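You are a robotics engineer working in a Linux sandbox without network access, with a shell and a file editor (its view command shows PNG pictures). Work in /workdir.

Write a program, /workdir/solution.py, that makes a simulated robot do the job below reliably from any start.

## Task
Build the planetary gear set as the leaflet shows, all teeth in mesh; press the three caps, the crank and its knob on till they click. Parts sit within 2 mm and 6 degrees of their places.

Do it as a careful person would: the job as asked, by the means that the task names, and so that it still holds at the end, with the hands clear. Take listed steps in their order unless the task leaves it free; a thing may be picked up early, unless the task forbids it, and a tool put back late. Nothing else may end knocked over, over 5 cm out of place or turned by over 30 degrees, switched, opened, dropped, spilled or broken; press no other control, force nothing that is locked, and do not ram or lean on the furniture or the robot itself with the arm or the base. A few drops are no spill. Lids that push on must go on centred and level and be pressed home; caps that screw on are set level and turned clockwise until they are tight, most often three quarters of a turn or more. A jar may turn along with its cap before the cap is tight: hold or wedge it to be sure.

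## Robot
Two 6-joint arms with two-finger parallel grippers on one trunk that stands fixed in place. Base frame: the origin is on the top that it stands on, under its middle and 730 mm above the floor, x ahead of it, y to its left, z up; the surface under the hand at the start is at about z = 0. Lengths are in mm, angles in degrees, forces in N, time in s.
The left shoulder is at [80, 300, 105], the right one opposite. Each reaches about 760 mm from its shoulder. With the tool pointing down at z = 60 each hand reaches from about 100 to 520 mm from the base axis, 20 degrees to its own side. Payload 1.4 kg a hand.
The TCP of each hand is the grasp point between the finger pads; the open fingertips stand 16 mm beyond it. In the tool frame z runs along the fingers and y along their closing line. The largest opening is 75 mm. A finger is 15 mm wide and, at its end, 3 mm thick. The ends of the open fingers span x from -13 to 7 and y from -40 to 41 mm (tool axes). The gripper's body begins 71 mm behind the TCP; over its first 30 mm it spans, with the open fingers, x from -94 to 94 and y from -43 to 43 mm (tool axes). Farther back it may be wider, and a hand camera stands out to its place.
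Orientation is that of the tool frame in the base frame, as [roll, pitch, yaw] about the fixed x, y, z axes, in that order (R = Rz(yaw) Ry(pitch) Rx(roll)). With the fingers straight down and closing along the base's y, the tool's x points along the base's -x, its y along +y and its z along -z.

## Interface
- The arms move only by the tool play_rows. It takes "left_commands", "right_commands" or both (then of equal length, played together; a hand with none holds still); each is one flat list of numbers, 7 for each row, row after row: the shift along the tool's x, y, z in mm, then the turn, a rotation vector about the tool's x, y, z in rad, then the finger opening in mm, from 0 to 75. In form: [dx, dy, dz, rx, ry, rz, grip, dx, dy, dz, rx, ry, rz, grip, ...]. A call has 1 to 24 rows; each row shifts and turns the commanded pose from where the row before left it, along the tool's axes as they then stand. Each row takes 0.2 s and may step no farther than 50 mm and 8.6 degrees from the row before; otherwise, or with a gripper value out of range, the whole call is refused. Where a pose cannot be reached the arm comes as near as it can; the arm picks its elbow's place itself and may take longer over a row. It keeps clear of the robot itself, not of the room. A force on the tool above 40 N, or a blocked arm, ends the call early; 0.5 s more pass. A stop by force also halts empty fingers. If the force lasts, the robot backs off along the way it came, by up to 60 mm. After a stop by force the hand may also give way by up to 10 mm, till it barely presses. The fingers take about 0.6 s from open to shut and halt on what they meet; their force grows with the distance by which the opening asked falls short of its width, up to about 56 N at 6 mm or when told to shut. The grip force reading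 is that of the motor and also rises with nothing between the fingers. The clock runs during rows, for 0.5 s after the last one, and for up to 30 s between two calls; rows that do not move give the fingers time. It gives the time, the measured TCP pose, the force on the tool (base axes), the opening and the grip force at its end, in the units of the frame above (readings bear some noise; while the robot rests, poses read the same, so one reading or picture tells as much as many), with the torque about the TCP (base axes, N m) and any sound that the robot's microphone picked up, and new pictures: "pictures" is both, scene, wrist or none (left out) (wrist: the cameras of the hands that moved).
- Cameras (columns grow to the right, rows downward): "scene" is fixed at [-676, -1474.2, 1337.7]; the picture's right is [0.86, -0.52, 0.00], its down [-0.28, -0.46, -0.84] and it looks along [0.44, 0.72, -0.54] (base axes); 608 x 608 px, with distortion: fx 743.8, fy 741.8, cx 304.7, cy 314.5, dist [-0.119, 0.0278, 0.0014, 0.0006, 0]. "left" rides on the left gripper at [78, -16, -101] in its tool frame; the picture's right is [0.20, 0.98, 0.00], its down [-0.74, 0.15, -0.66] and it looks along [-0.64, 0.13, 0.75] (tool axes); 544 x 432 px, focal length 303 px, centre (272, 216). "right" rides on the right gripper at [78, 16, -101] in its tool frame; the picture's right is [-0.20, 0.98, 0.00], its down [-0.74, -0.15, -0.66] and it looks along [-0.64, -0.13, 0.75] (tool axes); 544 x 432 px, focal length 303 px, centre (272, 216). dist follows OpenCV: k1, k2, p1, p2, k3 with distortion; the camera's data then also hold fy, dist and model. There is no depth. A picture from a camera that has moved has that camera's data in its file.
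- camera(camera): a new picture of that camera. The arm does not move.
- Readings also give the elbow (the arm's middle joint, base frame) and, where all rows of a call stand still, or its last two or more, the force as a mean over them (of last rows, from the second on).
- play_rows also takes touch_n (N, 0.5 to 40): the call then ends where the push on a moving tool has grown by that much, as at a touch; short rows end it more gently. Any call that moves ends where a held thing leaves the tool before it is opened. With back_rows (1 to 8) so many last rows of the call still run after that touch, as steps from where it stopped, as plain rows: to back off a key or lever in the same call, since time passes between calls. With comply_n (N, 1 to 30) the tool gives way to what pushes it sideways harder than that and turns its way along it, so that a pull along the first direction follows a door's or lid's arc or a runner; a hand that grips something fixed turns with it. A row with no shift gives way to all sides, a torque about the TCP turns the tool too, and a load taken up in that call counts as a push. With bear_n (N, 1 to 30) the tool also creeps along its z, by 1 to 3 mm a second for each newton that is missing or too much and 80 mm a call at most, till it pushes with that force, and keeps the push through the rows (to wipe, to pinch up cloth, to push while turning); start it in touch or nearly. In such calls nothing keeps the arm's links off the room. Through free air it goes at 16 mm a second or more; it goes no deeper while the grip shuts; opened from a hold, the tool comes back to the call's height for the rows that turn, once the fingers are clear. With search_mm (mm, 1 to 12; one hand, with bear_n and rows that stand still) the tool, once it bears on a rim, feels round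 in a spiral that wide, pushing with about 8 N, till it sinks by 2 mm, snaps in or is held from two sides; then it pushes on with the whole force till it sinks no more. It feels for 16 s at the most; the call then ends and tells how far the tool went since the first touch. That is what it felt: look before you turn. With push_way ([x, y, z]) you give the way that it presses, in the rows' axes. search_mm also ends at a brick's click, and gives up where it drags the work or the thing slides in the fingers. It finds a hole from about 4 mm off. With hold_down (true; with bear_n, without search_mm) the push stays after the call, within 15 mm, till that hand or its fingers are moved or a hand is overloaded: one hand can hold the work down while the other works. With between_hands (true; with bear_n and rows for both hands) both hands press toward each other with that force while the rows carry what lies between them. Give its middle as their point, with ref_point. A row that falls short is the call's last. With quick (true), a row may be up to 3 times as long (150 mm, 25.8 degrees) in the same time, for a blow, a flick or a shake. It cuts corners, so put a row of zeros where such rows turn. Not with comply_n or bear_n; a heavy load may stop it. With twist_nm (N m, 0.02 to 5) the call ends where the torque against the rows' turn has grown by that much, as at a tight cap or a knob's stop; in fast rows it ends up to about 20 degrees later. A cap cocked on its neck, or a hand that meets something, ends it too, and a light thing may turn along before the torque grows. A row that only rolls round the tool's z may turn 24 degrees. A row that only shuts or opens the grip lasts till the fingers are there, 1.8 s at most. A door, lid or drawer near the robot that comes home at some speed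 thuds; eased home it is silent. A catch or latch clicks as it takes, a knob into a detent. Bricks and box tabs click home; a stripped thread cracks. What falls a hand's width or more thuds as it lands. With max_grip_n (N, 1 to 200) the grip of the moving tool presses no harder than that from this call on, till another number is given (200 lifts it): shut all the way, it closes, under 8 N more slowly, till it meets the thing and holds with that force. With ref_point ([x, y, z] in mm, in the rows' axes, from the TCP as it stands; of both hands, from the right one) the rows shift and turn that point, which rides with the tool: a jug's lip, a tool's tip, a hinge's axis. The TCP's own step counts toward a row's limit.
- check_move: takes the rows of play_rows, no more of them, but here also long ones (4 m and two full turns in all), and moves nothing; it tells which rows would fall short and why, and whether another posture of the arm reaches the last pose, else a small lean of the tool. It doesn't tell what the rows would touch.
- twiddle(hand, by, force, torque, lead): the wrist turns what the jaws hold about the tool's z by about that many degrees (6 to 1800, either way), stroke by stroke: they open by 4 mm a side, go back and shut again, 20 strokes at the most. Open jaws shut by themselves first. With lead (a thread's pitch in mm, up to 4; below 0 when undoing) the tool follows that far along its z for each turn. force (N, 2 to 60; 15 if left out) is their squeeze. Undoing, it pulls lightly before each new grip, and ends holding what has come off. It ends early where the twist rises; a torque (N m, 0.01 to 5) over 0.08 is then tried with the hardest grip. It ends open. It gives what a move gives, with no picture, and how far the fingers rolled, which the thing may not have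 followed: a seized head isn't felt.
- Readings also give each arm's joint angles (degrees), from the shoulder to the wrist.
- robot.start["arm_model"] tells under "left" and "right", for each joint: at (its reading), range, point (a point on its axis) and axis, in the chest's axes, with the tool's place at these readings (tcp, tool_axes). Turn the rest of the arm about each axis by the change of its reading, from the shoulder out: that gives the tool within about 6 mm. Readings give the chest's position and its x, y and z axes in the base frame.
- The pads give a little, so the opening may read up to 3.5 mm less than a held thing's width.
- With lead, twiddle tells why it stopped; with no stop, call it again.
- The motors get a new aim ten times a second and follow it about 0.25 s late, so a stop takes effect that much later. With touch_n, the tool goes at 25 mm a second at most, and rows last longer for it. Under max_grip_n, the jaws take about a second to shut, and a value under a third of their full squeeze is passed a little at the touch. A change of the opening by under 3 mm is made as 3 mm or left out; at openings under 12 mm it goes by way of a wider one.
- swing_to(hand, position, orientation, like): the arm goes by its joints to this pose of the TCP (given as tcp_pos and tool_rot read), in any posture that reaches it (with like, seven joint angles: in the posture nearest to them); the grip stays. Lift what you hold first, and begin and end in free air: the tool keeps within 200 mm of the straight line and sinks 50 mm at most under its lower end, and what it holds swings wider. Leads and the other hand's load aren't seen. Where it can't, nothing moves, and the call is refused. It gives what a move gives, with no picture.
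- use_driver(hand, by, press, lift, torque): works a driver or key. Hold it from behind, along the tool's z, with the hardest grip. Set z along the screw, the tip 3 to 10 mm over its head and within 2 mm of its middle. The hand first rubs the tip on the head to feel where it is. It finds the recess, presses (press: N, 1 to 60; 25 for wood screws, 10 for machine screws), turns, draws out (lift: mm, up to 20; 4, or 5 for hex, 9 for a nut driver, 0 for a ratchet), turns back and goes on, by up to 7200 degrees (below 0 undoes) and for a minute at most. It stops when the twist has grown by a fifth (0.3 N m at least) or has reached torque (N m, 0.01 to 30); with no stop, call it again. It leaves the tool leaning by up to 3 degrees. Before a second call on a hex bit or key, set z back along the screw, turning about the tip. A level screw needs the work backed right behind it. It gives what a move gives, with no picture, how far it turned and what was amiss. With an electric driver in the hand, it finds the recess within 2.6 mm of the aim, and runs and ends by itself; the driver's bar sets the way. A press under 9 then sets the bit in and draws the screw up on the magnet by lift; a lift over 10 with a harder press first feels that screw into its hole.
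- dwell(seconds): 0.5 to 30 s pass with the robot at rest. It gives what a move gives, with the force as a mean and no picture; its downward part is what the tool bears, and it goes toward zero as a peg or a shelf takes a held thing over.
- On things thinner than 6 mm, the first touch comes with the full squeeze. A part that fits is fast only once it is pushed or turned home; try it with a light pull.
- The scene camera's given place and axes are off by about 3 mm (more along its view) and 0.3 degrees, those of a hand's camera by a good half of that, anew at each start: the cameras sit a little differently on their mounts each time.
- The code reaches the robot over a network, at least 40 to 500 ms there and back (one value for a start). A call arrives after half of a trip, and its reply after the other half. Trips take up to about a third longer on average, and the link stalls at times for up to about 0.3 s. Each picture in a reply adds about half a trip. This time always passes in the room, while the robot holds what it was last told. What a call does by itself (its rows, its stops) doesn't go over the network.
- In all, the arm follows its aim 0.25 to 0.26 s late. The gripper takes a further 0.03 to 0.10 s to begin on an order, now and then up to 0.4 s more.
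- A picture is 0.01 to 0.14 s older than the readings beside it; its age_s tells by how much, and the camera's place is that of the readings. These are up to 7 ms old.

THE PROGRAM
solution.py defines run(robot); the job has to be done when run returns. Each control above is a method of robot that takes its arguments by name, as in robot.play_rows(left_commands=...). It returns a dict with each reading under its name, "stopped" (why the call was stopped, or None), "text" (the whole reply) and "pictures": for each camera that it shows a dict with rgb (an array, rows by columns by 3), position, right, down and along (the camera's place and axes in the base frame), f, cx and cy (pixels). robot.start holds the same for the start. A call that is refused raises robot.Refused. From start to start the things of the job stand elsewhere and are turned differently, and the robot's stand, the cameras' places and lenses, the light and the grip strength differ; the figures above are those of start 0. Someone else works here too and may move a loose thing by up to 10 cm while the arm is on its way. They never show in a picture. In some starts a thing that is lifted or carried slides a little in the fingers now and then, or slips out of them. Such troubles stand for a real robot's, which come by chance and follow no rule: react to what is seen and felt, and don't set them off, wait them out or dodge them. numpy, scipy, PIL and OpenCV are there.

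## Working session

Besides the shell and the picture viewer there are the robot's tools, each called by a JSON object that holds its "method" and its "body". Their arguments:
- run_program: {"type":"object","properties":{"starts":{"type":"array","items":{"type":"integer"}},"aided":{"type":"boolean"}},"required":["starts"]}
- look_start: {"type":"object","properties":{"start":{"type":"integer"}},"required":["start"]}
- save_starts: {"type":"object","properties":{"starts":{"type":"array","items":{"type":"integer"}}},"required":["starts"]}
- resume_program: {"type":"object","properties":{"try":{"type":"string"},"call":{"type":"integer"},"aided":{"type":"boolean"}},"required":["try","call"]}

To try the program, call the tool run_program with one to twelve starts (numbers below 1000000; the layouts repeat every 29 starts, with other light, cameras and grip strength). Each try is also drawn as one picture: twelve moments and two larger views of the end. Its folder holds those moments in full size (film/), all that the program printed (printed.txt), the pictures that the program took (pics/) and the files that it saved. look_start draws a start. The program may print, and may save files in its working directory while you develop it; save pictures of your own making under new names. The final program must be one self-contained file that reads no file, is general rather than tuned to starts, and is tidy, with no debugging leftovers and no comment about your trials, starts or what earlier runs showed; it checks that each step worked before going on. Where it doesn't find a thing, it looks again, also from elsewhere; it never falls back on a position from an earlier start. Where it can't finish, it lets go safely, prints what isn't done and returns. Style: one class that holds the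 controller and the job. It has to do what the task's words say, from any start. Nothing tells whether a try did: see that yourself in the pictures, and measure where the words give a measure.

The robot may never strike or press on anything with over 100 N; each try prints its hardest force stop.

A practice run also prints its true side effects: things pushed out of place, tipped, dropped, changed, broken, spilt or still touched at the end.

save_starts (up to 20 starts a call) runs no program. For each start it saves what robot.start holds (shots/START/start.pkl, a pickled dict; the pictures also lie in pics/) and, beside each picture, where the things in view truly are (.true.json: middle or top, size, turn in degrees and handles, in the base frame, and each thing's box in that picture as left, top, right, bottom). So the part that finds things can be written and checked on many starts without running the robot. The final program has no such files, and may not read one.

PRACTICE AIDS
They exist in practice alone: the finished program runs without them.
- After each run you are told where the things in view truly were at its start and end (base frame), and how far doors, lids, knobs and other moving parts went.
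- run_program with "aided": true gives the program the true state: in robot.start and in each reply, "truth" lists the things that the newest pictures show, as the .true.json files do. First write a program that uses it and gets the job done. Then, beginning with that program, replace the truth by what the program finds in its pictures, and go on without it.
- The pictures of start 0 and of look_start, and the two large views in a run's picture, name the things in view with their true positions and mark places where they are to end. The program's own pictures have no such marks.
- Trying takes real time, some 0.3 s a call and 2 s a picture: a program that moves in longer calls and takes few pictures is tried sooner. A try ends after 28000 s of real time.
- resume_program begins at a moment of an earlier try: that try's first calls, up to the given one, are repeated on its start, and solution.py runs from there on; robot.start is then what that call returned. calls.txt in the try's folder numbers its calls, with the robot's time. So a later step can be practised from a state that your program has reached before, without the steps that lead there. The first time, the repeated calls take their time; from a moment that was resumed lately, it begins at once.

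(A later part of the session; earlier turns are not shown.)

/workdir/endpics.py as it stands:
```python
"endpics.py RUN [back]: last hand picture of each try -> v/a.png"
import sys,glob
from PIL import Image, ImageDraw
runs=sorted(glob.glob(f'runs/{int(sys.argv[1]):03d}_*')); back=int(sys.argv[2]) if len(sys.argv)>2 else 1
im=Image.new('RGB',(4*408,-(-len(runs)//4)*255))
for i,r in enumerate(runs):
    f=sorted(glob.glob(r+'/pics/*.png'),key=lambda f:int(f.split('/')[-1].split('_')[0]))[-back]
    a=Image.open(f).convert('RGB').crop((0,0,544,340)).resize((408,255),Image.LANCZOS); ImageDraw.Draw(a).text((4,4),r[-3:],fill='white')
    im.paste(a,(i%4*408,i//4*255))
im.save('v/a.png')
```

```bash
cd /workdir && head -32 solution.py; grep -n -i -E "trial|practice|debug|todo|earlier run|start [0-9]|open\(|pickle|truth|imwrite" solution.py; grep -n "print(" solution.py; grep -n "^class \|^def run" solution.py; awk 'length>120' solution.py | wc -l; python endpics.py 055
```

```text
"""Builds the planetary gear set of the leaflet with a two-armed robot.

The hand cameras find the parts, calibrate the arms and guide every pick and fit: the outline of a
solid model is matched to the edges in the picture. Poses are 4 x 4 matrices; mm, degrees and N.
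"""
import math
from contextlib import suppress
from itertools import accumulate
from types import SimpleNamespace as Record

import cv2
import numpy as np
from scipy import ndimage
from scipy.spatial.transform import Rotation

# ---------------------------------------------------------------- poses


def turn(vector):
    """The rotation matrix of a rotation vector in degrees."""
    return cv2.Rodrigues(np.radians(np.asarray(vector, float)))[0]


def turn_vector(matrix):
    return Rotation.from_matrix(matrix[:3, :3]).as_rotvec(degrees=True)


def pose(position=(0, 0, 0), rotation=None):
    matrix = np.eye(4)
    matrix[:3, 3] = position
    if rotation is not None:
        matrix[:3, :3] = rotation
2012:                print(f"Setback: {setback}.")
2029:        print(f"Not done: {', '.join(missing)}." if missing else "The gear set is built.")
850:class Setback(Exception):
854:class Lost(Setback):
858:class Awkward(Setback):
862:class GearBuilder:
2032:def run(robot):
0
```

View /workdir/runs/055_start173/film.png

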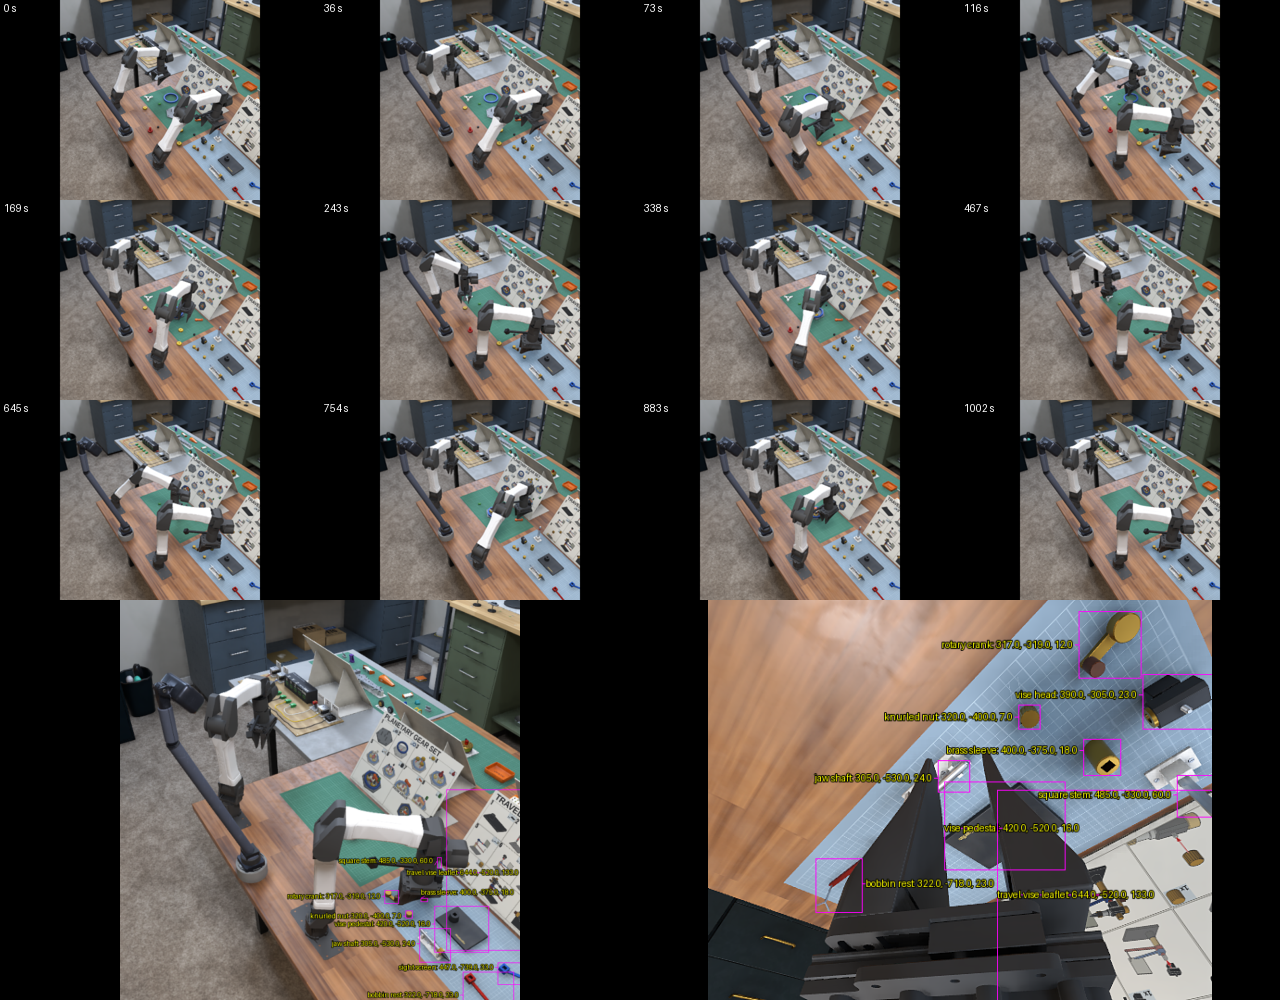

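View /workdir/v/a.png

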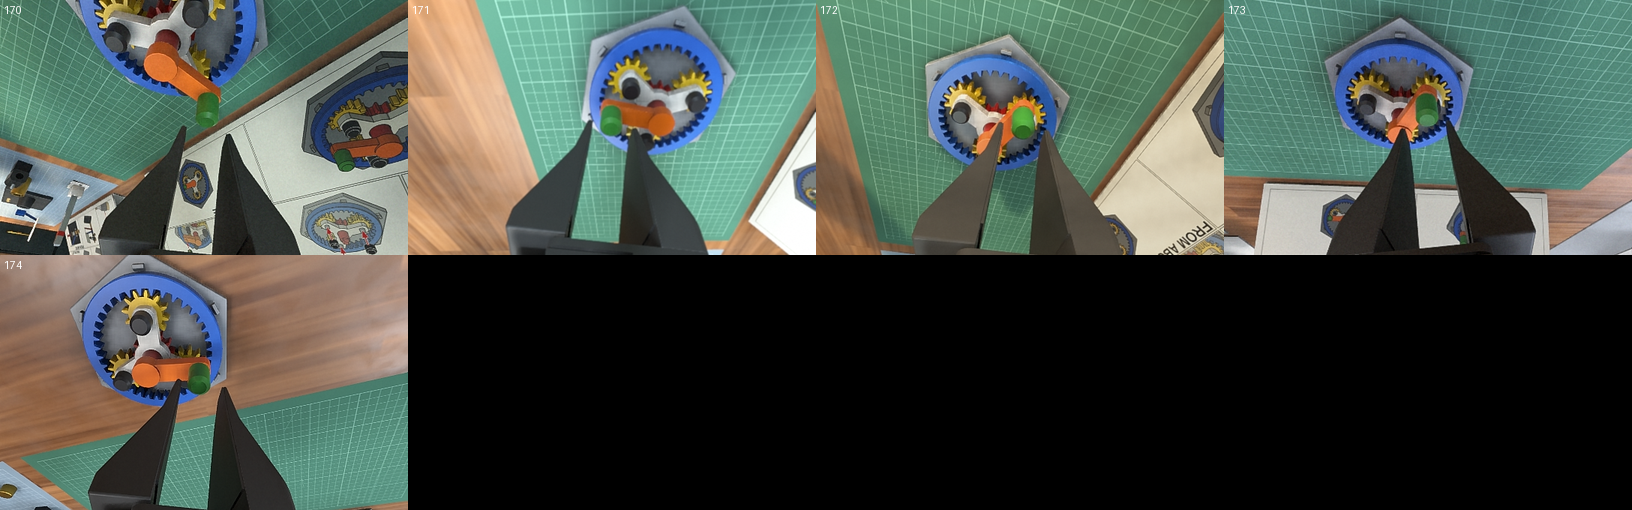

